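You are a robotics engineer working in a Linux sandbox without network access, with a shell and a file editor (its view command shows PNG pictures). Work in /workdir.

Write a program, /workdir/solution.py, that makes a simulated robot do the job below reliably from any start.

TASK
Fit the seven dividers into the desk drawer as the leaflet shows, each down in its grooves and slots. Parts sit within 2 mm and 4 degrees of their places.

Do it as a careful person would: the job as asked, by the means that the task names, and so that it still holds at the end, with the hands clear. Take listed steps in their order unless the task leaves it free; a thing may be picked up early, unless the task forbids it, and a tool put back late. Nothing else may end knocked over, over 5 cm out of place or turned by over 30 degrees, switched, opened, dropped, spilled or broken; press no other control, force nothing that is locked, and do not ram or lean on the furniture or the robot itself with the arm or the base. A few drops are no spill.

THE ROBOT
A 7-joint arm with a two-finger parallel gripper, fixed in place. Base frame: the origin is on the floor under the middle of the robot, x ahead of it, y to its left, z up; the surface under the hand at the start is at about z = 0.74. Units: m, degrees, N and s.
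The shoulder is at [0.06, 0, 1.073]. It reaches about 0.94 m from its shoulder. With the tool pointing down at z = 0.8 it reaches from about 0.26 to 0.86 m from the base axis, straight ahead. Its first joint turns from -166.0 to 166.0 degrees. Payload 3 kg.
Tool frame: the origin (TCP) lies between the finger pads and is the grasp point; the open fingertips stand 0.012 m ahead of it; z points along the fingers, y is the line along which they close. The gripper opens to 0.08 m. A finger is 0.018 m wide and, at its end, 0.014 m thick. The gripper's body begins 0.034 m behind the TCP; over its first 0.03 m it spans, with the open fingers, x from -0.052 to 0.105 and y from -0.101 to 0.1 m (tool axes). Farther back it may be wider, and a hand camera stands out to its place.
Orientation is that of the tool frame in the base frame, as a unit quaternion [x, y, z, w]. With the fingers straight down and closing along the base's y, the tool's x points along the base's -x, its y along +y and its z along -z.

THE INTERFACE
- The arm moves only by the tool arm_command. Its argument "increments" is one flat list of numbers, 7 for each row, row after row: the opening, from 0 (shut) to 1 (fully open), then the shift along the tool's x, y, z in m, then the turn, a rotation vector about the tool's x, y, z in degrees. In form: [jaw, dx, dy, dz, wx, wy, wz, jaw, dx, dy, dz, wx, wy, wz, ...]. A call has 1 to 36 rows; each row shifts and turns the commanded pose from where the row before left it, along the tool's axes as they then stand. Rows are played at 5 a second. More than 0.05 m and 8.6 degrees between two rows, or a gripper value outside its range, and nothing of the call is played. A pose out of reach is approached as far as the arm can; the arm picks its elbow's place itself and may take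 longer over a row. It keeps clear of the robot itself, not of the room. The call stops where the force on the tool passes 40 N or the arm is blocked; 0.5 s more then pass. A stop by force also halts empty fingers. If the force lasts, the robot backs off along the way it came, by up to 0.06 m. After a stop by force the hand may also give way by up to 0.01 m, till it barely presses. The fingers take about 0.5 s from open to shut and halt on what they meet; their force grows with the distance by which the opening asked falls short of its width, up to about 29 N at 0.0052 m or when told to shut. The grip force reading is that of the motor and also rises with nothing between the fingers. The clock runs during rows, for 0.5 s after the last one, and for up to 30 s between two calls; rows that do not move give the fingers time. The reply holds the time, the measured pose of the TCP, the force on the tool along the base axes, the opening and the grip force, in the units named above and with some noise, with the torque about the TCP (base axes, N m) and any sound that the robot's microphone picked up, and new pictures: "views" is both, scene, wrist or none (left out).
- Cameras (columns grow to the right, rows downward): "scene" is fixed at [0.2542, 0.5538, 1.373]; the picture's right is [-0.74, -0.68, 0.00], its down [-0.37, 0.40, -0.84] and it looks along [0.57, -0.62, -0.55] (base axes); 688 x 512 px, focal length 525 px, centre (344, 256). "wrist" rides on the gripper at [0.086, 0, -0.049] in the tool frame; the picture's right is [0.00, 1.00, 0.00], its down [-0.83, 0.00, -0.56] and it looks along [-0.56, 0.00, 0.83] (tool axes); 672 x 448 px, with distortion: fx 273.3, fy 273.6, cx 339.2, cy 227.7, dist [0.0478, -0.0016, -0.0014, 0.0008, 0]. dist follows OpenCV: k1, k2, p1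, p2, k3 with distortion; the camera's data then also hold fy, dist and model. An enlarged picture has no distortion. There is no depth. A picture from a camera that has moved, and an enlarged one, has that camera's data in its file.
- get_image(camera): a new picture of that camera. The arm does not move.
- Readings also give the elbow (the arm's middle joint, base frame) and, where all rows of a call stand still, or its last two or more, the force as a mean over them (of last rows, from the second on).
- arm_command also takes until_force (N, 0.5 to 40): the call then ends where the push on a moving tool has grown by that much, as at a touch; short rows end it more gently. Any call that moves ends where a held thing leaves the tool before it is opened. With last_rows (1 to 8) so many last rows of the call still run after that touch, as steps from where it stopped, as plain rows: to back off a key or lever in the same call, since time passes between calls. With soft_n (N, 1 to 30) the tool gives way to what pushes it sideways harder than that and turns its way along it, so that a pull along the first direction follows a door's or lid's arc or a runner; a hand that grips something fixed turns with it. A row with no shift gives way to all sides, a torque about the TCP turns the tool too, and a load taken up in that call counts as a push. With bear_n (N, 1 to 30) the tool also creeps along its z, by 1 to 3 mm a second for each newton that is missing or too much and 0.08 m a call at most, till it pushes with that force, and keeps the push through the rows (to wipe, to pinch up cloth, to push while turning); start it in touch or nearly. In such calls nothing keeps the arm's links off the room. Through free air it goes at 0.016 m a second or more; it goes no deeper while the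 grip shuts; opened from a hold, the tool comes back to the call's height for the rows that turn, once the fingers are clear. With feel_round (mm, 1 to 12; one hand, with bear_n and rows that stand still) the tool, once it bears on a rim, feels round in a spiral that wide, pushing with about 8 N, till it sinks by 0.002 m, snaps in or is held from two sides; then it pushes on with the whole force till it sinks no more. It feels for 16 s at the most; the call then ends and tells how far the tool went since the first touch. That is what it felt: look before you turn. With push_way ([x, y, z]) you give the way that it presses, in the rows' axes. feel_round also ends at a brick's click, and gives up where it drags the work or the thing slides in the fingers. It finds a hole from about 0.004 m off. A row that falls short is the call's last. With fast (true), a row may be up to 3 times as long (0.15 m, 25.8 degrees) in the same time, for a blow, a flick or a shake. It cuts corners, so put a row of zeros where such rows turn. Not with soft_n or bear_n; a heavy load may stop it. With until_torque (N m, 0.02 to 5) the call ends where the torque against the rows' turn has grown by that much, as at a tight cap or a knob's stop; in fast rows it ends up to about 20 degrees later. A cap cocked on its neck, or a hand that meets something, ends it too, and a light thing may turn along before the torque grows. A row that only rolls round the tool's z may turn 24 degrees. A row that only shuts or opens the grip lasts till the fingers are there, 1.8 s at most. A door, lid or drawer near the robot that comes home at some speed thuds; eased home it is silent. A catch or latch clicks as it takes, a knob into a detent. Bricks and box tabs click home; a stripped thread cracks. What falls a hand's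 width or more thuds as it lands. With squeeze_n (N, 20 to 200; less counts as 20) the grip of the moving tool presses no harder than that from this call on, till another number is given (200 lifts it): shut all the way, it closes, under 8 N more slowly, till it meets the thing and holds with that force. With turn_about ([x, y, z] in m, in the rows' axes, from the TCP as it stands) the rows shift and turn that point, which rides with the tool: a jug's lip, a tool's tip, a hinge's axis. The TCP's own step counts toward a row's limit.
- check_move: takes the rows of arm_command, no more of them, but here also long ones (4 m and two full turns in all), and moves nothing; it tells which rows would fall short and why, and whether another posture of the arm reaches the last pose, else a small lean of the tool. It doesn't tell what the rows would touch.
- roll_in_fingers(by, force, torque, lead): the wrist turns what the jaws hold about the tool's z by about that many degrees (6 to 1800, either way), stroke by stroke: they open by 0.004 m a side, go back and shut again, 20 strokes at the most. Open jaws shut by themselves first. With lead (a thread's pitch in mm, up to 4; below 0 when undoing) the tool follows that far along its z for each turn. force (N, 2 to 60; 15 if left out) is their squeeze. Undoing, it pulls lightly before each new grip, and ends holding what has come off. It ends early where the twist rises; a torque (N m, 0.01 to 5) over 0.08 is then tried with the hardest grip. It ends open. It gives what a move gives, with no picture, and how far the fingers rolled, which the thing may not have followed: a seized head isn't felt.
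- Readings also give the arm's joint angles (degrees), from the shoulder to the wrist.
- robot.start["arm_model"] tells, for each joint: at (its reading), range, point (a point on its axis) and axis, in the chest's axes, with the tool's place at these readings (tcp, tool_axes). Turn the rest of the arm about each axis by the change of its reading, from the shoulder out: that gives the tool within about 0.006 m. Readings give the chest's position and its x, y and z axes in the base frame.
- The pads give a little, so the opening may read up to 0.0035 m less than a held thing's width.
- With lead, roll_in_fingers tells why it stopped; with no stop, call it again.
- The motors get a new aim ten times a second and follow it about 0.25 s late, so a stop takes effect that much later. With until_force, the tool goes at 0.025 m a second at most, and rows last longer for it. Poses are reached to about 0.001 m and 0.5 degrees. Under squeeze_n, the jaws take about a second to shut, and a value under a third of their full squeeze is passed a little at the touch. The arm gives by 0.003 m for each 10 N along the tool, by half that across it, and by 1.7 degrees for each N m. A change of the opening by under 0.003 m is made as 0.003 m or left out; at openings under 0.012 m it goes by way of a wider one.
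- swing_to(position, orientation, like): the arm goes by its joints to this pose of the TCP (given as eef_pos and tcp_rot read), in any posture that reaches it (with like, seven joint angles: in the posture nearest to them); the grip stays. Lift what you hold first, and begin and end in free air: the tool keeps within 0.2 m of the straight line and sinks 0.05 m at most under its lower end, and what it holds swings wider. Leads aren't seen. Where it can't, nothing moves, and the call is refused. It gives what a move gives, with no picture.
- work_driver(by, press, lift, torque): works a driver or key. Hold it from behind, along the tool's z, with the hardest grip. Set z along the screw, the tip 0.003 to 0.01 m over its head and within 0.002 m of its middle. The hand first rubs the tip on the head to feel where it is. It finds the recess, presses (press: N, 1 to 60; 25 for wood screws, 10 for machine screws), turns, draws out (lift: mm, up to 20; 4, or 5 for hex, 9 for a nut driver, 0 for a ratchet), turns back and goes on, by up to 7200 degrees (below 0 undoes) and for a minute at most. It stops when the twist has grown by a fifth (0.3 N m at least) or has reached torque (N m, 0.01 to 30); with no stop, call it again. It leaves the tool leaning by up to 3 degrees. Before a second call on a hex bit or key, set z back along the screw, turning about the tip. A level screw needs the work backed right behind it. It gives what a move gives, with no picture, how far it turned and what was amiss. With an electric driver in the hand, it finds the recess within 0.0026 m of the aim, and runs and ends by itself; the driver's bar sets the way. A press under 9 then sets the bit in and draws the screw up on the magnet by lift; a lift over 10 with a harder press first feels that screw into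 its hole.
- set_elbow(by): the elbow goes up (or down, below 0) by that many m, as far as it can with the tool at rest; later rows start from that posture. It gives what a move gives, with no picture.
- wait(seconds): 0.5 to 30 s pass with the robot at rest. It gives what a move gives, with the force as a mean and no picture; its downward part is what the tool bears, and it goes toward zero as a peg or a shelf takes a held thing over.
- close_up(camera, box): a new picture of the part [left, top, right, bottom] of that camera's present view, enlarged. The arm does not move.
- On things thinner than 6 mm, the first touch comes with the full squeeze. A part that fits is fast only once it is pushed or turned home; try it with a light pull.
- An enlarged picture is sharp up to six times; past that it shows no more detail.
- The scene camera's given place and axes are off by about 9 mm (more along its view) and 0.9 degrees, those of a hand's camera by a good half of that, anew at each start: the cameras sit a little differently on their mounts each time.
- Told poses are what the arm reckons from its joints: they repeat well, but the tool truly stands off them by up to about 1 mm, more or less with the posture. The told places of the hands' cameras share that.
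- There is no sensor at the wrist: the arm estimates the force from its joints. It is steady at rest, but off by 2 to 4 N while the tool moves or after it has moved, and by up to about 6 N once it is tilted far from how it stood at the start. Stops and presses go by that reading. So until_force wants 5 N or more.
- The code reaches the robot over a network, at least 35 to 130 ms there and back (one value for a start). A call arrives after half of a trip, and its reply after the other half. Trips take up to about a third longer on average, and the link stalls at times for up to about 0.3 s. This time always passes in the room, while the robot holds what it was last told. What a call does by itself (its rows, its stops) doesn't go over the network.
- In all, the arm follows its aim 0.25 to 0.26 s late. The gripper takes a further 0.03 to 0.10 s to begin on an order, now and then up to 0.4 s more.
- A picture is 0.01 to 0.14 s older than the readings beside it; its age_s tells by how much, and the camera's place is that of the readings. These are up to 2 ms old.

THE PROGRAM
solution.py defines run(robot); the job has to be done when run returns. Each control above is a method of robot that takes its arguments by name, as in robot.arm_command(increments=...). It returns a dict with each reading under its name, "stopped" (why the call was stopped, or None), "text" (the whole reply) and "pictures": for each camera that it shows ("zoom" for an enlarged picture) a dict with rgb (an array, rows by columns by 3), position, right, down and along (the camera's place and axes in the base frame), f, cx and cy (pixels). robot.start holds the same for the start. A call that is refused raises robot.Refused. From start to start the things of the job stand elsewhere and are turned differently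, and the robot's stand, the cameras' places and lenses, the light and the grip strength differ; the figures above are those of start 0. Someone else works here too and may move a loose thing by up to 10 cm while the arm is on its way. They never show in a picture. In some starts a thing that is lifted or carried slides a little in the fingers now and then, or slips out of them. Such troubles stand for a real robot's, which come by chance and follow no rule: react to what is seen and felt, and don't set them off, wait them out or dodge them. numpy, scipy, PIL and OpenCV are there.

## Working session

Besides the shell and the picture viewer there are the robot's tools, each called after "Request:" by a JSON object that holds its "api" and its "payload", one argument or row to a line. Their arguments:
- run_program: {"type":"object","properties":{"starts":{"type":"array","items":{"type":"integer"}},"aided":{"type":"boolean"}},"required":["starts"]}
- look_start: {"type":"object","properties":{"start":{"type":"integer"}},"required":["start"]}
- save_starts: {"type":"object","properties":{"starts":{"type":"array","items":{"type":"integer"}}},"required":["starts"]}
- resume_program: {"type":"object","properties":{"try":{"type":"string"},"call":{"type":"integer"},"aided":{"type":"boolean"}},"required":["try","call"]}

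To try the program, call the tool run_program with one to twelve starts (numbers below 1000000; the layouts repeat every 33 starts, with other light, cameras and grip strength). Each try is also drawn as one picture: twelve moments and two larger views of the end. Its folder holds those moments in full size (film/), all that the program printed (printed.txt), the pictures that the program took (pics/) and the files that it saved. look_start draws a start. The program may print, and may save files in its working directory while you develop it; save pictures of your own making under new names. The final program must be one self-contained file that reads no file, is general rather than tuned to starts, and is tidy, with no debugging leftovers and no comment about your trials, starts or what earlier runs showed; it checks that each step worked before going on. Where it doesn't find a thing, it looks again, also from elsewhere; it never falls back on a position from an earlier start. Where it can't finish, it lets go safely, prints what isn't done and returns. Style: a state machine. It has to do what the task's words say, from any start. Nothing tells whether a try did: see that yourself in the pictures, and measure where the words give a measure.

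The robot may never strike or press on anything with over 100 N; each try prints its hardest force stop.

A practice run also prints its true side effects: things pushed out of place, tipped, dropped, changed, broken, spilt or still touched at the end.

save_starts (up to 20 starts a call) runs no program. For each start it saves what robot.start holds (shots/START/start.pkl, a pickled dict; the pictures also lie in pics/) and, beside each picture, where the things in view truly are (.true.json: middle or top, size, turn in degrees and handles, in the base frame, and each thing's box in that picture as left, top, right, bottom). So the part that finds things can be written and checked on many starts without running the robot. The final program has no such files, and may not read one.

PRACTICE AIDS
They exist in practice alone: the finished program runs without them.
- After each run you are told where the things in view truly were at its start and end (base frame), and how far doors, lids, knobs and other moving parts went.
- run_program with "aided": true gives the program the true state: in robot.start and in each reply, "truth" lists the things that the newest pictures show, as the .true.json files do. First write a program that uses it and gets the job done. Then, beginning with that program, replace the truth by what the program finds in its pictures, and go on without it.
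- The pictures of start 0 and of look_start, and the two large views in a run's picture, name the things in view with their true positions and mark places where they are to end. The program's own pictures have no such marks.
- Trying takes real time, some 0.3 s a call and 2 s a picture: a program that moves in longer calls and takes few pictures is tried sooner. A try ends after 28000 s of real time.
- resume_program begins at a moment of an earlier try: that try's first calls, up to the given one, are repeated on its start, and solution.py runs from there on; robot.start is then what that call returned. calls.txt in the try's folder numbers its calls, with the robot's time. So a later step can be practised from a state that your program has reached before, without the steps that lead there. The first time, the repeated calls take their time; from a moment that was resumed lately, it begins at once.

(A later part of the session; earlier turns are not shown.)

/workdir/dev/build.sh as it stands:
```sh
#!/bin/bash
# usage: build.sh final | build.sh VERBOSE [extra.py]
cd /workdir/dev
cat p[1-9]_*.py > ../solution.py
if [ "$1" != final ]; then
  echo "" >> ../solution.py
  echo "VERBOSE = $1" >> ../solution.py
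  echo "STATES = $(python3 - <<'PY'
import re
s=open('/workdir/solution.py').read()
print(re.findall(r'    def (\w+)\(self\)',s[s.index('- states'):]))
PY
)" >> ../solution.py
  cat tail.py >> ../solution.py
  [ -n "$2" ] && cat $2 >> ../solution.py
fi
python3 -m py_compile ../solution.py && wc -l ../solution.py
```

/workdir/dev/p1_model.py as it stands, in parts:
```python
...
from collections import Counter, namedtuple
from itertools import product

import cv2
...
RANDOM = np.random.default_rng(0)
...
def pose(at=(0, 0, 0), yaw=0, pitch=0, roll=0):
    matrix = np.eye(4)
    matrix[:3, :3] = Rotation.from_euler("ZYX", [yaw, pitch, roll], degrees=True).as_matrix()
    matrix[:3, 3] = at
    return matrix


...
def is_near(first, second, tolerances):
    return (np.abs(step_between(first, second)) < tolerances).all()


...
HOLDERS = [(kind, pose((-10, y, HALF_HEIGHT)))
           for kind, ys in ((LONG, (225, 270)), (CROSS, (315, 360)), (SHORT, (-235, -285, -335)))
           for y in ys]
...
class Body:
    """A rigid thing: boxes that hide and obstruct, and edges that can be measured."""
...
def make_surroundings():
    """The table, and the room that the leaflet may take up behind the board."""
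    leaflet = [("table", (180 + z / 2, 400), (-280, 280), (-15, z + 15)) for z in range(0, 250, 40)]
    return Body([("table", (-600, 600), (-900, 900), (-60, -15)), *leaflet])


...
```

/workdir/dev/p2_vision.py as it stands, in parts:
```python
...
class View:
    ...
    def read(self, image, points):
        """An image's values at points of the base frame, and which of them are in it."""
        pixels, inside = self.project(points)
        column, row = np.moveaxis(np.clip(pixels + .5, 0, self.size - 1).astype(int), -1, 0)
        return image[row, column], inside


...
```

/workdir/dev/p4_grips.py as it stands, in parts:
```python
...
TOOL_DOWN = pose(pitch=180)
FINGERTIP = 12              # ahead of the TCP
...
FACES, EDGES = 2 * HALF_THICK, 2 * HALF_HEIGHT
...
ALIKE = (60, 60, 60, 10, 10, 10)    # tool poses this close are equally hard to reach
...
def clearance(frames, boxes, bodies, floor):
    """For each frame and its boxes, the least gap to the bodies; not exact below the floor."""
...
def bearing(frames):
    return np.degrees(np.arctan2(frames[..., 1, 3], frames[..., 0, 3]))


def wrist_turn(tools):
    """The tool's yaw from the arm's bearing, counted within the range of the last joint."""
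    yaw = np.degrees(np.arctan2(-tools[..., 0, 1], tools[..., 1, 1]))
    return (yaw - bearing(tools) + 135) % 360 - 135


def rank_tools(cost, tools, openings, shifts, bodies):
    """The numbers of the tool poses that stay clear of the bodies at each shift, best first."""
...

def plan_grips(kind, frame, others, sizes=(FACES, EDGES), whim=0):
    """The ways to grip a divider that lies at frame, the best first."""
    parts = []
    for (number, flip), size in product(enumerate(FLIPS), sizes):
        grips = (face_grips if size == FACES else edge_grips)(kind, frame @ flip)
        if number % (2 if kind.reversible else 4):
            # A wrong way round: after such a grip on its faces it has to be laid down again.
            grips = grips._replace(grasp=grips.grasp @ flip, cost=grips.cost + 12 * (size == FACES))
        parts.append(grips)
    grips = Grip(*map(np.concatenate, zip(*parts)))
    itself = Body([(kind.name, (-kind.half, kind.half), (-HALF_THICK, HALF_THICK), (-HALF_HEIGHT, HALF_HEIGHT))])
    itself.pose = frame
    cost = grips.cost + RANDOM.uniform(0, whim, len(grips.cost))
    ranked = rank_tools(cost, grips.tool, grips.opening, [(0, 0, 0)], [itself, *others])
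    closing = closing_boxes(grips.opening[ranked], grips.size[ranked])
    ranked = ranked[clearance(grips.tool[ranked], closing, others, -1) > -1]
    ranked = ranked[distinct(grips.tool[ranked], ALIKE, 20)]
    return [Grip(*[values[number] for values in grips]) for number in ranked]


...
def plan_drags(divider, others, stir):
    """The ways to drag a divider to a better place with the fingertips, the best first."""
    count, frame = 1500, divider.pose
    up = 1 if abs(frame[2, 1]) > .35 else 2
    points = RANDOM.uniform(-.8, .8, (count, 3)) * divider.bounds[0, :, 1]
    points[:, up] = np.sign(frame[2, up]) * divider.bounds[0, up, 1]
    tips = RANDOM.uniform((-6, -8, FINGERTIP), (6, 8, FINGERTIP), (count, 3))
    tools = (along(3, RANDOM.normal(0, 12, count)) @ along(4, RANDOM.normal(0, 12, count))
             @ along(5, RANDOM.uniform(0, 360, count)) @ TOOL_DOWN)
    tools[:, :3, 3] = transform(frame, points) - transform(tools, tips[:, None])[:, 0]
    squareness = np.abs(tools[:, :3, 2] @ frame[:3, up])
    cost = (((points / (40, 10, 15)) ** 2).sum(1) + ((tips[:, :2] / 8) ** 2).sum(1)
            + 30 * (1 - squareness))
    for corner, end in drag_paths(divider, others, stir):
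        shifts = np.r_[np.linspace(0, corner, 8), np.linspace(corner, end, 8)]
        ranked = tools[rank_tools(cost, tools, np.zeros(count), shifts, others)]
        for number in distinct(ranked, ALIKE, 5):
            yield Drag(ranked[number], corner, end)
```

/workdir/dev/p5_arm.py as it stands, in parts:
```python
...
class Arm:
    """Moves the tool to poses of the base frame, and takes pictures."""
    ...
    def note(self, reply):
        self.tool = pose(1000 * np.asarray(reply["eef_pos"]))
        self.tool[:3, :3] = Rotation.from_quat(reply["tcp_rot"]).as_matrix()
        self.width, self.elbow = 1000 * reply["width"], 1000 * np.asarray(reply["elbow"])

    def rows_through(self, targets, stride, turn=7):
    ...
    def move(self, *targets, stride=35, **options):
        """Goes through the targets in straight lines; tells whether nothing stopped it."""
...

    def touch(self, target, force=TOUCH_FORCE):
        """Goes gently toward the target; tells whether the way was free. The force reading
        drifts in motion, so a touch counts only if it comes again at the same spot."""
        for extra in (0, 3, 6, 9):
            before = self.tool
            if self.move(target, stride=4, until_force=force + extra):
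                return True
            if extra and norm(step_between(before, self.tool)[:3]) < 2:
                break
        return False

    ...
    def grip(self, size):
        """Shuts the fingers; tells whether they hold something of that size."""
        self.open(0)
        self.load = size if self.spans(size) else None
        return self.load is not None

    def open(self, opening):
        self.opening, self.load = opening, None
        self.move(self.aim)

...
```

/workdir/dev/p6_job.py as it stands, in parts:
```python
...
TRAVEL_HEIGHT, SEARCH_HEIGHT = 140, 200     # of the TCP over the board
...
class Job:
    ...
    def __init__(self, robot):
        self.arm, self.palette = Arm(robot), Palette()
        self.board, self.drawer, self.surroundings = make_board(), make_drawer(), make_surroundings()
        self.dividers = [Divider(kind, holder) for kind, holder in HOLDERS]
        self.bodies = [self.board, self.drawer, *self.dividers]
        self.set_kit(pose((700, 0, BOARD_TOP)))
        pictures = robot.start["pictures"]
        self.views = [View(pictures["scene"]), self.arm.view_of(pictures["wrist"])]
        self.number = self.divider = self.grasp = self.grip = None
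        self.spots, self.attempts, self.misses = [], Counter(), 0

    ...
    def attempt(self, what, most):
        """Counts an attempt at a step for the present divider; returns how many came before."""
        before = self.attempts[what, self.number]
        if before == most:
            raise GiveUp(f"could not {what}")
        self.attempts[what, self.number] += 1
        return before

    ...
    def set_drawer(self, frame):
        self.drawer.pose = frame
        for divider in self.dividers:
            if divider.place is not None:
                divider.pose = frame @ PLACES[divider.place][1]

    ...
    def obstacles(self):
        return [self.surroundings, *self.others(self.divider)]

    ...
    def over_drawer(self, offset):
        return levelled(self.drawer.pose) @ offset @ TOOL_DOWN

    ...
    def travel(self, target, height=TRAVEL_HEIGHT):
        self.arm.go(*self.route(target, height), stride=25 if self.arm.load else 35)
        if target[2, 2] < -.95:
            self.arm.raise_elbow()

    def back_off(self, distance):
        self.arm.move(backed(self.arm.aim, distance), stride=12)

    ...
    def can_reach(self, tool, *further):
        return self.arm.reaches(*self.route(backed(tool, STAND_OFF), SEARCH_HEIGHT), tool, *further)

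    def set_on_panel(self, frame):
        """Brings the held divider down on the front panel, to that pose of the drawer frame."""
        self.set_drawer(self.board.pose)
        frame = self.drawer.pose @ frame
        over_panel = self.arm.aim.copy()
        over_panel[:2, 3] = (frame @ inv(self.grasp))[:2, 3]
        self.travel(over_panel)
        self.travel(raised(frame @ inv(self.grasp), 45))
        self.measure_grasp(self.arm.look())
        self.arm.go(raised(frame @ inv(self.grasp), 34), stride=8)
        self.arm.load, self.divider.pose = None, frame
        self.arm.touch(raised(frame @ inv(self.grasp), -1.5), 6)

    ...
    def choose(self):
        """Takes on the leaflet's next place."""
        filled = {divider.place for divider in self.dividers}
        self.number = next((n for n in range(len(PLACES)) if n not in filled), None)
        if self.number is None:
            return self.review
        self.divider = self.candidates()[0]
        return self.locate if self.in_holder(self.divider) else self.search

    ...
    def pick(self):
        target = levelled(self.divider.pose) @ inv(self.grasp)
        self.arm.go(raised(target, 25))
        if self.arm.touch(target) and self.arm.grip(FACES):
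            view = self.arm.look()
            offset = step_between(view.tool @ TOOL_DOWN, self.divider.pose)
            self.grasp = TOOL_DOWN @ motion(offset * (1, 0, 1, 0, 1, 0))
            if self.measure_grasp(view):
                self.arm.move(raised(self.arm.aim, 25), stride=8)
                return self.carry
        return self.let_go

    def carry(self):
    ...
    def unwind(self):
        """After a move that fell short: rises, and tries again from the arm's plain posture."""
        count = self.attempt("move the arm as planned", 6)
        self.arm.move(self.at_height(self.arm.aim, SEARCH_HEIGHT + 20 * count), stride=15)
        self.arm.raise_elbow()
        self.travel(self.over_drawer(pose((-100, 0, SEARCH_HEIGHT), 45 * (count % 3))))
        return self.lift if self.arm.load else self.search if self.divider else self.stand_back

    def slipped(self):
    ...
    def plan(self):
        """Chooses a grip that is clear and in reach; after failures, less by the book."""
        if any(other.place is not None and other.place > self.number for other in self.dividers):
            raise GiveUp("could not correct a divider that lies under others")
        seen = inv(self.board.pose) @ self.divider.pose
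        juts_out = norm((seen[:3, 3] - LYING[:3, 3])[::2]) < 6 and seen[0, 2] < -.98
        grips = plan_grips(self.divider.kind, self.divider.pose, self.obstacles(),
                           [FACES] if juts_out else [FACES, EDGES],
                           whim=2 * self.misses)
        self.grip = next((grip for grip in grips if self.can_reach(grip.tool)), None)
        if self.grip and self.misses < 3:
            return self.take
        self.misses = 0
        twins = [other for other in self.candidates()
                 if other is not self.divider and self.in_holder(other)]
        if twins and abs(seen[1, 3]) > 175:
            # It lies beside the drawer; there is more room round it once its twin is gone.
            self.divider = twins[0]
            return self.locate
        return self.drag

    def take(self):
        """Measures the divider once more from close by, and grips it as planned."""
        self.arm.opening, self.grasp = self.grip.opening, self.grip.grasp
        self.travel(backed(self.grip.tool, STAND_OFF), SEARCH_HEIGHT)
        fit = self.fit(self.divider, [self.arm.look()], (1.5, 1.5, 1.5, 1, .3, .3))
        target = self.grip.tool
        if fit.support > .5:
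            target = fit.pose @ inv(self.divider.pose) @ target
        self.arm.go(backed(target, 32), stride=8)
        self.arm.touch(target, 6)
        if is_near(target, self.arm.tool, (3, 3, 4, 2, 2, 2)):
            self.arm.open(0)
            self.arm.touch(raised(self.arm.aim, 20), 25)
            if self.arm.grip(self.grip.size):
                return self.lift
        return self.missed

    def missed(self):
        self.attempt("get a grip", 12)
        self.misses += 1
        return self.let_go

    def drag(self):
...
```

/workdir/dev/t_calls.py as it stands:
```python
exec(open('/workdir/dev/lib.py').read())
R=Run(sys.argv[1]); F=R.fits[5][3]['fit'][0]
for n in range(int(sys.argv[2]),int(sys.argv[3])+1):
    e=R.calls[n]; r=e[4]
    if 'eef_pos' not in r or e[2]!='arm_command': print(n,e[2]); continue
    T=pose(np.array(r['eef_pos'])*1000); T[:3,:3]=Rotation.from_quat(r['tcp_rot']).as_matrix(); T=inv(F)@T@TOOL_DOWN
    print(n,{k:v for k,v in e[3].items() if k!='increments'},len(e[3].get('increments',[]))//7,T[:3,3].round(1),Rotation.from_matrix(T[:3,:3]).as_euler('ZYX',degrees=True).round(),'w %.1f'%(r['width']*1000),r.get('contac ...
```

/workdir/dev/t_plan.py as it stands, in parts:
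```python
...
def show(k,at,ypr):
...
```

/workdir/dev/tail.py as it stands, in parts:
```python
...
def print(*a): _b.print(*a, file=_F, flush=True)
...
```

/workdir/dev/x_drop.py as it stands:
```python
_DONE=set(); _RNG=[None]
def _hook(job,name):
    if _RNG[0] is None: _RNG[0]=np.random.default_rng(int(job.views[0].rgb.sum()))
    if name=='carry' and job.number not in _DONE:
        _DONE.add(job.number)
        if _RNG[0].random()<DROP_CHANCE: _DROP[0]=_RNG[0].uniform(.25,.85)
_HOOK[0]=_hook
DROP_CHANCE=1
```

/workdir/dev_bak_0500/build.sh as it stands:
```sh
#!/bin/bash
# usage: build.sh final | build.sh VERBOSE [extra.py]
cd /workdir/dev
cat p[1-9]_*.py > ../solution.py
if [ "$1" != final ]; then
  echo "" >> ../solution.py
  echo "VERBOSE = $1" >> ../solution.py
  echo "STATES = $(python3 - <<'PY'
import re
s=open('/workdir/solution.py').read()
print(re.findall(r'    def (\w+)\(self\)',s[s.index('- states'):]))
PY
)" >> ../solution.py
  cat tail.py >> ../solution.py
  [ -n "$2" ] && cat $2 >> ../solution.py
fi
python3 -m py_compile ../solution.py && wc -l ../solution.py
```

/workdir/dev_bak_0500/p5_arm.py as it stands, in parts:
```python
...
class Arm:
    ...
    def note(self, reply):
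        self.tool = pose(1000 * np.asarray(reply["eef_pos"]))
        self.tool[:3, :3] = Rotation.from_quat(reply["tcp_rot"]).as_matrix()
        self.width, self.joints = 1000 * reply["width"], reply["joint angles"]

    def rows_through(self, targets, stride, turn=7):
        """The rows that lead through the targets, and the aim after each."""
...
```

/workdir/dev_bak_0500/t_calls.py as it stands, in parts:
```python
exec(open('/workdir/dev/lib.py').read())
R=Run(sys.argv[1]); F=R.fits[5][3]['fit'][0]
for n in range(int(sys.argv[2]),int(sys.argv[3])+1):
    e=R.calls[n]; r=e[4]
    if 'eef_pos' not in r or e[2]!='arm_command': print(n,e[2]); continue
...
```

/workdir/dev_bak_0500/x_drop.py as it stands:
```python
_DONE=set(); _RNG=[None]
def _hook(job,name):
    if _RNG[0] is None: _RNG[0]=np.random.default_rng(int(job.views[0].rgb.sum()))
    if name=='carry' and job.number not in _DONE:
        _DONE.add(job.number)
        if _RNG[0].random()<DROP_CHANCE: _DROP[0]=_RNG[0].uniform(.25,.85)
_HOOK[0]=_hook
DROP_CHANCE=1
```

View /workdir/dev/room.png

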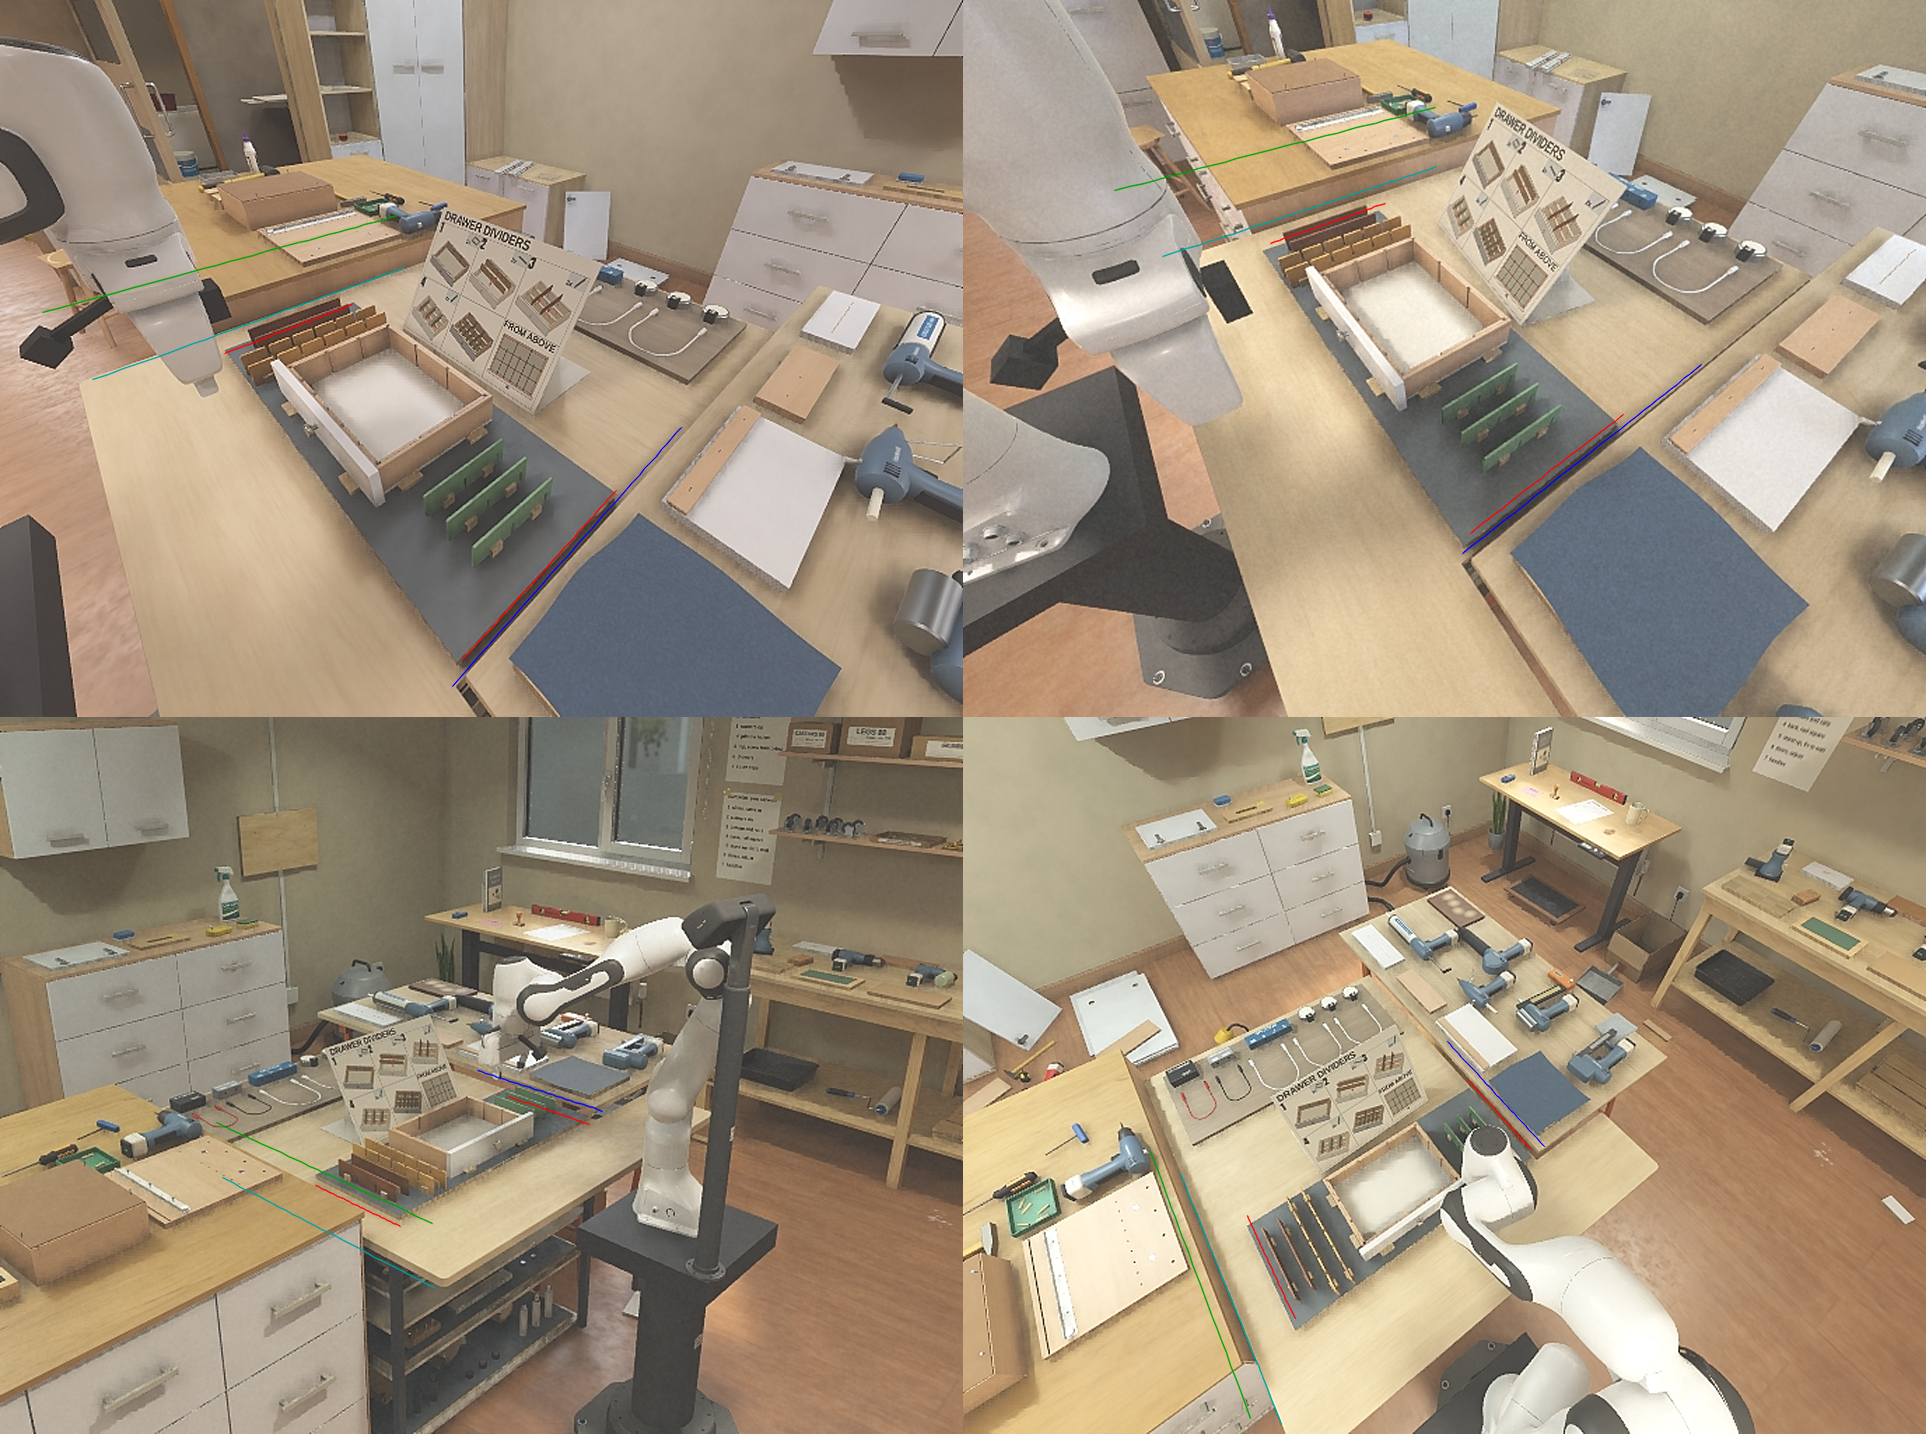

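```bash
cd /workdir/dev; python3 - <<'EOF'
import pickle,collections,re
L=[e for e in pickle.load(open('/workdir/runs/024_start28/log.pkl','rb')) if e[0]=='call']
for e in L[215:246]:
    print(e[1],e[2],e[4].get('joint angles'),e[4].get('stopped'), {k:v for k,v in e[3].items() if k!='increments'})
for e in L[244:498:25]: print(e[1],len(e[3]['increments'])//7,e[4]['text'][:400])
EOF
python3 t_calls.py 024_start28 228 236
```

```text
216 arm_command [130.5, -51.6, -107.3, 116.4, -59.0, 60.8, 52.6] induced {}
217 arm_command [130.5, -51.6, -107.3, 116.4, -59.0, 60.8, 52.6] None {}
218 arm_command [127.9, -49.1, -102.6, 116.0, -55.1, 64.0, 50.9] None {}
219 arm_command [115.4, -49.5, -100.4, 114.0, -54.4, 66.7, 38.0] None {}
220 set_elbow [144.2, -19.2, -138.2, 117.0, -16.6, 49.8, 15.2] None {'by': 0.3}
221 get_image None None {'camera': 'wrist'}
222 arm_command [143.6, -33.9, -122.5, 107.1, -33.8, 58.1, -34.4] None {}
223 get_image None None {'camera': 'wrist'}
224 arm_command [156.8, -52.0, -123.5, 78.0, -36.9, 86.3, 24.3] None {}
225 get_image None None {'camera': 'wrist'}
226 arm_command [148.6, -33.3, -126.0, 105.4, -32.1, 57.9, 91.1] None {}
227 get_image None None {'camera': 'wrist'}
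228 check_move None None {}
229 arm_command [141.7, -61.2, -99.5, 100.5, -62.6, 76.6, -115.0] None {}
230 arm_command [163.8, -64.3, -115.0, 89.1, -77.5, 95.3, -109.1] None {}
231 arm_command [162.0, -66.1, -117.0, 91.0, -79.7, 92.5, -108.5] stopped in row 13: the force on the tool changed by as much as was asked; the commanded pose now lies on the row's line, as far along as the tool got {'until_force': 5}
232 arm_command [162.0, -66.1, -116.9, 91.0, -79.7, 92.6, -108.5] stopped in row 3: the force on the tool changed by as much as was asked; the commanded pose now lies on the row's line, as far along as the tool got {'until_force': 8}
233 arm_command [165.0, -75.1, -112.2, 77.7, -87.8, 98.4, -114.7] None {'bear_n': 5, 'until_force': 18}
234 arm_command [163.7, -84.9, -97.6, 76.4, -100.9, 110.0, -115.8] None {}
235 arm_command [114.4, -77.8, -85.6, 111.6, -76.9, 89.6, 46.6] None {}
236 arm_command [114.4, -77.8, -85.6, 111.6, -76.9, 89.6, 46.6] None {}
237 set_elbow [144.5, -19.1, -138.6, 117.2, -16.3, 49.5, 15.1] None {'by': 0.3}
238 get_image None None {'camera': 'wrist'}
239 arm_command [154.0, -44.8, -124.4, 91.0, -39.7, 66.0, -31.1] None {}
240 get_image None None {'camera': 'wrist'}
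241 arm_command [163.4, -67.4, -110.7, 59.7, -53.1, 97.9, 28.0] None {}
242 get_image None None {'camera': 'wrist'}
243 arm_command [150.6, -55.3, -112.5, 87.3, -52.4, 73.2, 100.3] None {}
244 get_image None None {'camera': 'wrist'}
245 check_move None None {}
246 check_move None None {}
245 8 would fall short: row 2, 3, 4, 5, 6, 7, 8 (row 2: joint 1 at its end (1 is at the shoulder); short by 0.007 m and 8.0 degrees; another posture of the arm reaches the last pose)
270 12 would fall short: row 6, 7 (row 6: joint 1 at its end (1 is at the shoulder); short by 0.001 m and 5.0 degrees; another posture of the arm reaches the last pose)
295 12 would fall short: row 6, 7, 9 (row 6: joint 1 at its end (1 is at the shoulder); short by 0.001 m and 5.0 degrees; another posture of the arm reaches the last pose)
320 8 would fall short: row 2, 3, 4, 5 (row 2: joint 1 at its end (1 is at the shoulder); short by 0.007 m and 8.0 degrees; another posture of the arm reaches the last pose)
345 14 would fall short: row 5, 6, 7, 8, 9, 10, 11, 12, 13, 14 (row 5: joint 1, 7 at its end (1 is at the shoulder); short by 0.014 m and 18.0 degrees; another posture of the arm reaches the last pose)
370 13 would fall short: row 5, 6, 7, 8, 9, 10, 11, 12, 13 (row 5: joint 1, 7 at its end (1 is at the shoulder); short by 0.014 m and 18.0 degrees; another posture of the arm reaches the last pose)
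395 17 would fall short: row 11, 12, 14 (row 11: joint 1 at its end (1 is at the shoulder); short by 0.0 m and 3.0 degrees; another posture of the arm reaches the last pose)
420 17 would fall short: row 11, 12, 14, 15, 16, 17 (row 11: joint 1 at its end (1 is at the shoulder); short by 0.0 m and 3.0 degrees; another posture of the arm reaches the last pose)
445 13 would fall short: row 5, 6, 7, 8, 9, 10, 11, 12, 13 (row 5: joint 1, 7 at its end (1 is at the shoulder); short by 0.014 m and 18.0 degrees; another posture of the arm reaches the last pose)
470 18 would fall short: row 11, 12, 14, 15 (row 11: joint 1 at its end (1 is at the shoulder); short by 0.0 m and 3.0 degrees; another posture of the arm reaches the last pose)
495 17 would fall short: row 11, 12, 15, 16, 17 (row 11: joint 1 at its end (1 is at the shoulder); short by 0.0 m and 3.0 degrees; another posture of the arm reaches the last pose)
228 check_move
229 {} 36 [-16.2 193.1 207.4] [171.  -0.  -0.] w 0.0 [1.7, -1.6, -0.6] 
230 {} 10 [-16.8 192.4 106.2] [174.   5.  31.] w 0.0 [-0.1, 1.2, -0.7] 
231 {'until_force': 5} 14 [-16.3 172.7  72.9] [174.   5.  31.] w 0.0 [2.2, 0.7, 0.0] stopped in row 13: the force on the tool changed b
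232 {'until_force': 8} 4 [-16.3 172.7  72.9] [174.   5.  31.] w 0.0 [1.2, 1.8, 1.3] stopped in row 3: the force on the tool changed by
233 {'bear_n': 5, 'until_force': 18} 12 [ 33.6 171.7  72.4] [174.   5.  31.] w 0.0 [-3.3, 1.5, 4.6] 
234 {} 5 [ 33.4 186.3  96.8] [174.   5.  31.] w 0.0 [2.5, 1.3, -0.4] 
235 {} 36 [-26.8  -5.6 206.3] [-1.  1.  0.] w 79.9 [1.0, 0.0, -1.0] 
236 {} 3 [-26.7  -5.3 206.3] [-1.  1.  0.] w 79.9 [0.9, 0.2, -1.0] 
```

```bash
cd /workdir/dev; sed -n 236,250p ../runs/024_start28/calls.txt; tail -3 ../runs/024_start28/calls.txt; python3 - <<'EOF'
import pickle
L=[e for e in pickle.load(open('/workdir/runs/024_start28/log.pkl','rb')) if e[0]=='call']
for e in L[:216]:
    if 'joint angles' in e[4] and (e[1]<12 or e[1]>36) and e[1]%2==0: print(e[1],e[2],[round(x) for x in e[4]['joint angles']],e[4]['eef_pos'])
EOF
```

```text
236 469.0 s arm_command
237 471.3 s set_elbow
238 471.4 s get_image
239 475.6 s arm_command
240 475.7 s get_image
241 479.9 s arm_command
242 480.0 s get_image
243 484.2 s arm_command
244 484.3 s get_image
245 491.1 s check_move
246 491.1 s check_move
247 491.2 s check_move
248 491.2 s check_move
249 491.3 s check_move
250 492.0 s check_move
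501 565.9 s arm_command
502 566.0 s get_image
503 566.0 s get_image
38 arm_command [29, 41, -7, 92, 8, 53, -19] [0.6782, 0.2668, 0.8391]
40 arm_command [30, 36, -9, 92, 8, 58, -19] [0.6785, 0.2658, 0.8948]
42 arm_command [23, 10, -14, 135, 4, 42, -31] [0.5462, 0.0763, 0.8938]
46 arm_command [34, 18, -23, 138, 16, 26, 88] [0.546, 0.0761, 0.8317]
48 arm_command [34, 18, -23, 138, 16, 26, 88] [0.5473, 0.076, 0.8316]
50 arm_command [26, 16, -23, 118, 9, 48, -2] [0.6457, 0.0405, 0.9544]
52 arm_command [26, -1, -18, 138, -1, 43, -62] [0.5412, 0.0664, 0.9568]
54 arm_command [25, 13, -16, 118, 4, 65, -3] [0.5809, 0.0848, 0.9539]
56 arm_command [28, 0, -18, 137, 0, 43, 66] [0.5444, 0.087, 0.9573]
60 arm_command [9, 7, 3, 154, -163, 37, 83] [0.501, 0.0779, 0.8528]
62 arm_command [8, 9, 3, 152, -163, 36, 83] [0.5085, 0.0774, 0.8491]
64 arm_command [2, 14, 9, 148, -164, 38, 82] [0.5355, 0.0778, 0.8384]
66 arm_command [2, 10, 9, 148, -163, 35, 81] [0.5348, 0.0782, 0.8585]
68 arm_command [2, 5, 9, 148, -162, 31, 80] [0.5348, 0.0783, 0.8882]
82 arm_command [3, 40, 1, 103, -1, 37, -86] [0.7104, 0.04, 0.7965]
84 arm_command [2, 30, 2, 104, -1, 47, -86] [0.7106, 0.0399, 0.8944]
86 arm_command [10, 19, -16, 122, 8, 40, -11] [0.6298, -0.0587, 0.8951]
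88 arm_command [33, 40, -7, 96, 6, 44, 24] [0.6662, 0.3111, 0.8381]
90 arm_command [33, 42, -6, 96, 6, 43, 24] [0.6654, 0.3111, 0.8185]
92 arm_command [33, 45, -6, 95, 6, 40, 24] [0.6652, 0.3102, 0.793]
94 arm_command [33, 42, -6, 96, 6, 43, 24] [0.6658, 0.3104, 0.8184]
96 arm_command [25, 32, 0, 99, 0, 48, -23] [0.6633, 0.2867, 0.8937]
98 arm_command [16, 15, -12, 118, 4, 48, 2] [0.6455, 0.0403, 0.9563]
100 arm_command [24, 26, 1, 100, -1, 54, -44] [0.6569, 0.278, 0.958]
102 arm_command [28, 45, -5, 67, 7, 83, 12] [0.6961, 0.2958, 0.9552]
104 arm_command [43, 29, -19, 97, 11, 56, 75] [0.6596, 0.2982, 0.9577]
110 arm_command [37, 54, -15, 81, 10, 50, 67] [0.7076, 0.2981, 0.7863]
112 arm_command [33, 53, -15, 82, 11, 49, 63] [0.7262, 0.2518, 0.7877]
114 arm_command [17, 15, -13, 117, 4, 48, 1] [0.6461, 0.0415, 0.9552]
116 arm_command [21, 32, -1, 91, 0, 58, -50] [0.7082, 0.2383, 0.9568]
118 arm_command [24, 48, -8, 61, 8, 86, 7] [0.7261, 0.2486, 0.954]
120 arm_command [38, 35, -21, 88, 14, 60, 69] [0.7113, 0.2578, 0.9569]
128 arm_command [9, 57, 18, 70, -20, 54, -163] [0.7716, 0.2769, 0.8239]
130 arm_command [10, 58, 18, 70, -20, 53, -162] [0.7704, 0.2782, 0.8163]
132 arm_command [10, 62, 17, 67, -21, 52, -162] [0.7727, 0.2778, 0.7845]
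134 arm_command [10, 60, 18, 68, -20, 53, -162] [0.7727, 0.2781, 0.8049]
136 arm_command [10, 51, 18, 70, -17, 59, -164] [0.7729, 0.2785, 0.8938]
138 arm_command [-26, 7, 19, 141, -4, 30, -197] [0.5478, -0.0593, 0.8957]
142 arm_command [-17, 15, 9, 139, -5, 27, -94] [0.5476, -0.0601, 0.8412]
144 arm_command [-17, 9, 10, 139, -3, 32, -95] [0.5472, -0.0604, 0.8811]
156 arm_command [103, -36, -105, 157, -159, 48, 43] [0.501, 0.0715, 0.8541]
160 arm_command [112, -42, -114, 150, -160, 48, 40] [0.5339, 0.071, 0.8324]
162 arm_command [108, -39, -110, 151, -158, 45, 40] [0.5345, 0.0714, 0.852]
164 arm_command [107, -38, -108, 152, -159, 46, 42] [0.5346, 0.0706, 0.8581]
166 arm_command [92, -31, -91, 152, -150, 38, 40] [0.534, 0.0708, 0.9205]
168 arm_command [103, -31, -95, 149, -146, 40, 39] [0.5502, 0.1052, 0.9203]
170 set_elbow [138, -11, -127, 136, -13, 38, -69] [0.5508, 0.1056, 0.913]
172 arm_command [139, -13, -128, 136, -15, 36, -68] [0.5507, 0.1055, 0.9025]
174 arm_command [141, -20, -131, 136, -25, 33, -60] [0.5506, 0.1051, 0.8668]
176 arm_command [130, -19, -128, 138, -28, 34, -66] [0.5499, 0.0407, 0.8674]
178 arm_command [126, -14, -122, 138, -20, 36, -71] [0.5506, 0.0406, 0.8976]
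180 arm_command [138, -30, -133, 119, -32, 45, -65] [0.6409, 0.0407, 0.8848]
202 arm_command [138, -44, -135, 116, -49, 41, -55] [0.6395, 0.0406, 0.7984]
204 arm_command [130, -34, -124, 118, -39, 48, -60] [0.6397, 0.0403, 0.8943]
206 arm_command [131, -25, -136, 122, -26, 42, 11] [0.63, -0.0598, 0.895]
208 arm_command [162, -61, -118, 98, -61, 62, 66] [0.6114, 0.3559, 0.8389]
212 arm_command [164, -64, -121, 98, -65, 58, 66] [0.6101, 0.3547, 0.7932]
216 arm_command [130, -52, -107, 116, -59, 61, 53] [0.6172, 0.1621, 0.8943]
```

```bash
cd /workdir/dev; cat p1_model.py p2_vision.py p3_stray.py p4_grips.py p5_arm.py > ../solution.py; cat >> ../solution.py <<'EOF'

def run(robot):
    st=dict(robot.start); r=robot.wait(seconds=.5); st.update(r); st['pictures']=robot.get_image(camera='wrist')['pictures']; robot.start.update(st)
    arm=Arm(robot)
    def J(): return robot.wait(seconds=.5)['joint angles']
    print(J())
    for rad in (650,600,560,520):
        b=bearing(arm.tool)
        T=pose(yaw=b)@pose((rad,0,980))@TOOL_DOWN
        arm.move(T); 
        if rad==650: arm.note(robot.set_elbow(by=.3))
        j=J(); print(rad,j)
        try:
            r=robot.swing_to(position=(arm.tool[:3,3]/1000).tolist(),orientation=Rotation.from_matrix(arm.tool[:3,:3]).as_quat().tolist(),like=[b,-j[1],0,j[3],0,j[5],0])
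            print('swung',r['joint angles'],r['eef_pos'],r['stopped'],r['t']); break
        except robot.Refused as e: print('refused',e)
EOF
```

```text
(no output)
```

Request:
{"api": "resume_program", "payload": {
  "try": "024_start28",
  "call": 244,
  "aided": true
}}

```text
start 28: the program ran to its end; ended at 497 s after 7 calls; force stops 0; side effects: none; picture: runs/025_start28/film.png
truly, at the start (base frame, m): long divider middle [0.665, 0.265, 0.78], turned 0.0 degrees; long divider middle [0.665, 0.31, 0.78], turned 0.0 degrees; cross divider middle [0.665, 0.355, 0.78], turned 0.0 degrees; cross divider middle [0.665, 0.4, 0.78], turned 0.0 degrees; short divider middle [0.665, -0.195, 0.78], turned 0.0 degrees; short divider middle [0.665, -0.245, 0.78], turned 0.0 degrees; short divider middle [0.665, -0.295, 0.78], turned 0.0 degrees; grooved desk drawer middle [0.658, 0.04, 0.792], turned -90.0 degrees; divider kit board middle [0.665, 0.04, 0.756], turned -90.0 degrees
truly, at the end (base frame, m): long divider middle [0.711, 0.039, 0.786], turned -90.0 degrees; long divider middle [0.641, 0.04, 0.786], turned -90.0 degrees; cross divider middle [0.67, 0.206, 0.788], turned 0.0 degrees; cross divider middle [0.665, 0.399, 0.78], turned 0.0 degrees; short divider middle [0.665, -0.195, 0.78], turned 0.0 degrees; short divider middle [0.665, -0.245, 0.78], turned 0.0 degrees; short divider middle [0.665, -0.295, 0.78], turned 0.0 degrees; grooved desk drawer middle [0.658, 0.04, 0.792], turned -90.0 degrees; divider kit board middle [0.665, 0.04, 0.756], turned -90.0 degrees; divider leaflet middle [0.977, 0.014, 0.873], turned -96.0 degrees
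truly, parts that move: first panel cam turns from 0 (shut) to 170 (open) degrees: -0 at the start, -0 to -0 on the way, -0 at the end; island right top drawer slides from 0 (shut) to 351 (open) mm: 0 at the start, 0 to 0 on the way, 0 at the end
[150.6, -55.3, -112.5, 87.3, -52.4, 73.2, 100.3]
650 [162.3, -16.7, -141.7, 115.0, -13.1, 52.6, 10.8]
swung [20.8, 13.1, -2.2, 115.4, 0.3, 51.5, 1.7] [0.621, 0.1892, 0.9809] None 497.4
```

```bash
cd /workdir/dev; python3 - <<'EOF'
p=open('p5_arm.py').read()
p=p.replace('''        self.width, self.elbow = 1000 * reply["width"], 1000 * np.asarray(reply["elbow"])
''','''        self.width, self.joints = 1000 * reply["width"], reply["joint angles"]
        self.elbow = 1000 * np.asarray(reply["elbow"])
''')
p=p.replace('''    def touch(self, target''','''    def swing_shoulder_to_front(self):
        """Changes to the plain posture of the arm; the tool ends where it began."""
        self.note(self.robot.set_elbow(by=.3))
        _, shoulder, _, elbow, _, wrist, _ = self.joints
        with suppress(self.robot.Refused):
            self.note(self.robot.swing_to(
                position=(self.aim[:3, 3] / 1000).tolist(),
                orientation=Rotation.from_matrix(self.aim[:3, :3]).as_quat().tolist(),
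                like=[bearing(self.aim), -shoulder, 0, elbow, 0, wrist, -wrist_turn(self.aim)]))
            self.aim = self.tool

    def touch(self, target''')
open('p5_arm.py','w').write(p)

p=open('p1_model.py').read()
p=p.replace('''from itertools import product
''','''from contextlib import suppress
from itertools import product
''')
p=p.replace('''    """The table, and the room that the leaflet may take up behind the board."""
    leaflet = [("table", (180 + z / 2, 400), (-280, 280), (-15, z + 15)) for z in range(0, 250, 40)]
    return Body([("table", (-600, 600), (-900, 900), (-60, -15)), *leaflet])
''','''    """The table, and the room left to the leaflet behind the board and to the work beside it."""
    leaflet = [((180 + z / 2, 400), (-280, 280), (-15, z + 15)) for z in range(0, 250, 40)]
    beside = [((-300, 600), ys, (-15, z))
              for ys, z in (((-900, -418), 52), ((-900, -650), 130), ((520, 900), 130))]
    table = ((-600, 600), (-900, 900), (-60, -15))
    return Body([("table", *box) for box in (table, *leaflet, *beside)])
''')
open('p1_model.py','w').write(p)

p=open('p4_grips.py').read()
p=p.replace('''def plan_grips(kind, frame, others, sizes=(FACES, EDGES), whim=0):''','''def plan_grips(kind, frame, others, sizes=(FACES, EDGES)):''')
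p=p.replace('''    cost = grips.cost + RANDOM.uniform(0, whim, len(grips.cost))
    ranked = rank_tools(cost, grips.tool''','''    ranked = rank_tools(grips.cost, grips.tool''')
open('p4_grips.py','w').write(p)

p=open('p6_job.py').read()
p=p.replace('''self.spots, self.attempts, self.misses = [], Counter(), 0''','''self.spots, self.tried_grips, self.attempts = [], [], Counter()''')
old=p[p.index('        grips = plan_grips(self.divider.kind'):p.index('        twins = [')]
p=p.replace(old,'''        grips = plan_grips(self.divider.kind, self.divider.pose, self.obstacles(),
                           [FACES] if juts_out else [FACES, EDGES])
        for self.grip in grips if len(self.tried_grips) < 3 else []:
            if not any(is_near(self.grip.tool, tried, ALIKE) for tried in self.tried_grips):
                if self.can_reach(self.grip.tool):
                    self.tried_grips.append(self.grip.tool)
                    return self.take
        self.tried_grips = []
''')
p=p.replace('"""Chooses a grip that is clear and in reach; after failures, less by the book."""','"""Chooses a grip that is clear, in reach and has not failed yet, or else makes room."""')
p=p.replace('''        return self.missed

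    def missed(self):
        self.attempt("get a grip", 12)
        self.misses += 1
        return self.let_go
''','''        return self.let_go
''')
p=p.replace("return self.missed","return self.let_go").replace("        self.misses = 0\n","        self.tried_grips = []\n")
p=p.replace('''    def back_off(self, distance):''','''    def straighten(self):
        """Undoes the turned-round shoulder that a slanted grip may leave, which limits the reach."""
        if abs(self.arm.joints[2]) > 60:
            self.travel(self.over_drawer(pose((-100, 0, SEARCH_HEIGHT + 30))))
            self.arm.swing_shoulder_to_front()

    def back_off(self, distance):''')
p=p.replace('''        filled = {divider.place for divider in self.dividers}
        self.number = next(''','''        self.straighten()
        filled = {divider.place for divider in self.dividers}
        self.number = next(''')
p=p.replace('''45 * (count % 3))))
''','''45 * (count % 3))))
        self.straighten()
''')
p=p.replace('''        self.set_drawer(self.board.pose)
        self.travel(self.over_drawer(pose((-30, 0, SEARCH_HEIGHT))), SEARCH_HEIGHT)
''','''        self.set_drawer(self.board.pose)
        self.straighten()
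        self.travel(self.over_drawer(pose((-30, 0, SEARCH_HEIGHT))), SEARCH_HEIGHT)
''')
open('p6_job.py','w').write(p)
EOF
grep -n "tried_grips\|misses\|straighten" p6_job.py; ./build.sh 0 x_drop.py
cat > t_tip.py <<'EOF'
exec(open('/workdir/dev/lib.py').read())
import glob
for d in sorted(glob.glob('/workdir/runs/02[34]_*')+glob.glob('/workdir/runs/019_*')):
    L=pickle.load(open(d+'/log.pkl','rb')); last=None; D=None
    for e in L:
        if e[0]=='scan': D=e[4][2+e[1]]; k=HOLDERS[e[1]][0]
        if e[0]=='call' and 'bear_n' in e[3]:
            r=last[4]; T=pose(np.array(r['eef_pos'])*1000); T[:3,:3]=Rotation.from_quat(r['tcp_rot']).as_matrix()
            itself=Body([(k.name,(-k.half,k.half),(-2,2),(-25,25))]); itself.pose=D
            out=[clearance(T[None],np.array([[[(-a,a),(-b,b),(-30,12)]]],float),[itself],-9)[0] for a,b in((9,14),(9,8),(5,5))]
            print(d[-11:],e[1],np.array(out).round(1),'tilt %.0f'%np.degrees(np.arccos(-T[2,2])),'n.z %.2f'%D[2,1],(T[:3,:3].T@D[:3,1 if abs(D[2,1])>.35 else 2]).round(2),last[4]['contact_force'],e[4]['stopped'])
        if e[0]=='call': last=e
EOF
python3 t_tip.py
```

```text
43:        self.spots, self.tried_grips, self.attempts = [], [], Counter()
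187:    def straighten(self):
261:        self.straighten()
378:        self.straighten()
395:        self.straighten()
432:        for self.grip in grips if len(self.tried_grips) < 3 else []:
433:            if not any(is_near(self.grip.tool, tried, ALIKE) for tried in self.tried_grips):
435:                    self.tried_grips.append(self.grip.tool)
437:        self.tried_grips = []
487:        self.tried_grips = []
1565 ../solution.py
019_start19 222 [1.3 1.7 2.3] tilt 10 n.z 1.00 [ 0.11 -0.07 -0.99] [-0.3, -0.9, 2.4] None
019_start20 216 [-2.9 -2.2 -1.7] tilt 11 n.z 0.99 [-0.03 -0.12 -0.99] [-0.7, 0.2, 1.8] None
019_start23 414 [0.8 1.  1.3] tilt 3 n.z -1.00 [ 0.04 -0.04  1.  ] [-0.7, 1.0, 1.6] None
019_start24 440 [-0.   0.2  0.4] tilt 4 n.z 0.00 [-0.05  0.04 -1.  ] [-1.0, 1.7, 2.5] None
023_start26 393 [-0. -0.  0.] tilt 2 n.z 0.08 [ 0.07  0.08 -0.99] [-0.1, 1.6, 0.7] None
023_start27 223 [0.2 0.9 1.4] tilt 19 n.z -0.97 [-0.03 -0.11  0.99] [-2.1, 0.4, 2.1] None
023_start27 525 [0.3 0.5 1. ] tilt 9 n.z 0.01 [ 0.13 -0.06 -0.99] [0.9, -1.7, 0.2] stopped in row 13: the force on the tool passed its limit at 40 N (the readings are from after the stop); the commanded pose is now the measured one
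023_start27 539 [0.1 0.1 0.4] tilt 4 n.z 0.01 [ 0.08  0.06 -1.  ] [1.5, -0.3, -0.4] None
023_start27 553 [-0.6 -0.   0.3] tilt 1 n.z -0.01 [-0.02  0.1  -1.  ] [0.6, -0.4, -0.7] None
023_start27 567 [-0.1  0.   0.1] tilt 7 n.z -0.00 [-0.07 -0.02 -1.  ] [0.2, -1.1, 0.6] None
023_start27 581 [0.3 0.3 0.7] tilt 4 n.z 0.98 [ 0.1  -0.   -0.99] [2.1, -0.5, 0.9] None
024_start28 112 [-1.6 -1.2  0.4] tilt 4 n.z 0.92 [ 0.34  0.07 -0.94] [-1.9, -1.1, -0.4] None
024_start28 233 [0.6 0.6 0.9] tilt 32 n.z -0.00 [ 0.09  0.51 -0.85] [1.2, 1.8, 1.3] None
024_start29 122 [-1.4 -0.8 -0.1] tilt 1 n.z 0.99 [-0.09  0.1  -0.99] [1.3, -1.0, 1.8] None
024_start29 137 [0.9 2.  2.5] tilt 12 n.z 0.92 [-0.13  0.26 -0.96] [1.5, 1.3, 0.5] None
024_start29 152 [-0.1 -0.   0.4] tilt 7 n.z 0.90 [-0.33  0.08 -0.94] [0.4, -0.3, 0.2] None
024_start29 167 [0.8 0.8 2.2] tilt 7 n.z 0.90 [-0.33  0.   -0.94] [1.0, 0.3, 1.5] None
024_start29 184 [0.8 1.4 2.7] tilt 11 n.z -0.90 [ 0.25 -0.1   0.96] [1.0, -0.1, 0.2] None
024_start29 201 [-1.6 -0.7  0.9] tilt 10 n.z -0.88 [ 0.29 -0.15  0.95] [0.9, -1.0, 0.1] None
024_start29 352 [0.5 0.6 0.8] tilt 5 n.z 0.00 [-0.09 -0.02 -1.  ] [1.2, 0.5, 1.2] None
024_start29 371 [-0.2 -0.   0. ] tilt 3 n.z -0.02 [ 0.08 -0.   -1.  ] [1.0, -0.6, 1.9] None
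024_start29 391 [-0.2 -0.1  0.7] tilt 11 n.z -0.03 [-0.2   0.02 -0.98] [0.9, 0.2, 0.9] None
024_start29 407 [-0.4  0.3  1. ] tilt 10 n.z -0.98 [0.1  0.1  0.99] [0.4, -0.8, 0.6] None
024_start29 408 [20. 20. 20.] tilt 10 n.z -0.98 [0.1  0.1  0.99] [2.0, -0.1, 4.2] None
024_start30 477 [1.8 2.1 2.5] tilt 5 n.z -1.00 [-0.05  0.06  1.  ] [0.1, -2.5, -0.4] None
024_start30 492 [1.9 2.2 2.6] tilt 5 n.z -1.00 [0.08 0.04 1.  ] [-1.2, -1.1, 0.3] None
```

```bash
cd /workdir/dev; python3 - <<'EOF'
p=open('p4_grips.py').read()
p=p.replace("count, frame = 1500, divider.pose","count, frame = 4000, divider.pose")
p=p.replace("RANDOM.uniform((-6, -8, FINGERTIP), (6, 8, FINGERTIP), (count, 3))","RANDOM.uniform((-8, -12, FINGERTIP), (8, 12, FINGERTIP), (count, 3))")
open('p4_grips.py','w').write(p)
EOF
cat > t_p2.py <<'EOF'
__name__='x'
exec(open('/workdir/dev/t_plan.py').read())
show(6,(-9,-317,14.5),(0,0,59)); show(2,(-4.5,165.7,33.1),(0,0,0)); show(6,(-9,-352,14.5),(0,0,-59)); show(6,(-9,-375,2),(0,0,-90));show(6,(-9,-360,25),(0,0,0)); show(1,(24,255,14),(24,0,66)); show(3,(-9,390,2),(0,0,90))
EOF
python3 t_p2.py; ./build.sh 0 x_drop.py
```

```text
6 (-9, -317, 14.5) (0, 0, 59) t 0.4 0
      drag t 7.5 (array([-100.,    0.,    0.]), array([-110.,    0.,    0.]), array([11.,  3.,  6.]), array([116.,  13.,   9.]))
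         then cost 7.3 open 64 size 50 tilt 25 [-68.   3.   0. -84.  -0.   0.]
2 (-4.5, 165.7, 33.1) (0, 0, 0) t 0.4 0
      drag t 1.4 (array([40.,  0.,  0.]), array([50.,  0.,  0.]), array([79.,  9., 26.]), array([89., -5., -1.]))
         then cost 1.7 open 20 size 4 tilt 15 [-98.   0.  14.   0.  15.   0.]
6 (-9, -352, 14.5) (0, 0, -59) t 0.4 18
      cost 6.5 open 31 size 4 tilt 24 [ 0.  0. 22.  0. -0.  0.] lean 35
6 (-9, -375, 2) (0, 0, -90) t 0.2 0
      drag t 4.1 (array([-135.,    0.,    0.]), array([-135.,   30.,    0.]), array([-4., -2., -9.]), array([-75.,  -3.,  -6.]))
         then cost 8.5 open 64 size 50 tilt 12 [-41.  -4.  -0.  78.  -0.  -0.]
6 (-9, -360, 25) (0, 0, 0) t 0.6 20
      cost 0.1 open 20 size 4 tilt 0 [-35.   0.  14.   0.  -0.   0.] lean 0
1 (24, 255, 14) (24, 0, 66) t 0.6 2
      cost 12.7 open 36 size 4 tilt 26 [117.   0.  22.   0. -15.   0.] lean 45
3 (-9, 390, 2) (0, 0, 90) t 0.5 14
      cost 6.6 open 64 size 50 tilt 0 [ -0.  10.   0. -90.  -0.   0.] lean 0
1565 ../solution.py
```

```bash
cd /workdir/dev; python3 - <<'EOF'
p=open('p1_model.py').read()
p=p.replace('''    beside = [((-300, 600), ys, (-15, z))
              for ys, z in (((-900, -418), 52), ((-900, -650), 130), ((520, 900), 130))]
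''','''    beside = [((-300, 600), (y, np.copysign(900, y)), (-15, z))
              for y, z in ((-408, 30), (-435, 50), (-650, 130), (520, 130))]
''')
open('p1_model.py','w').write(p)
EOF
./build.sh 0 x_drop.py
```

```text
1565 ../solution.py
```

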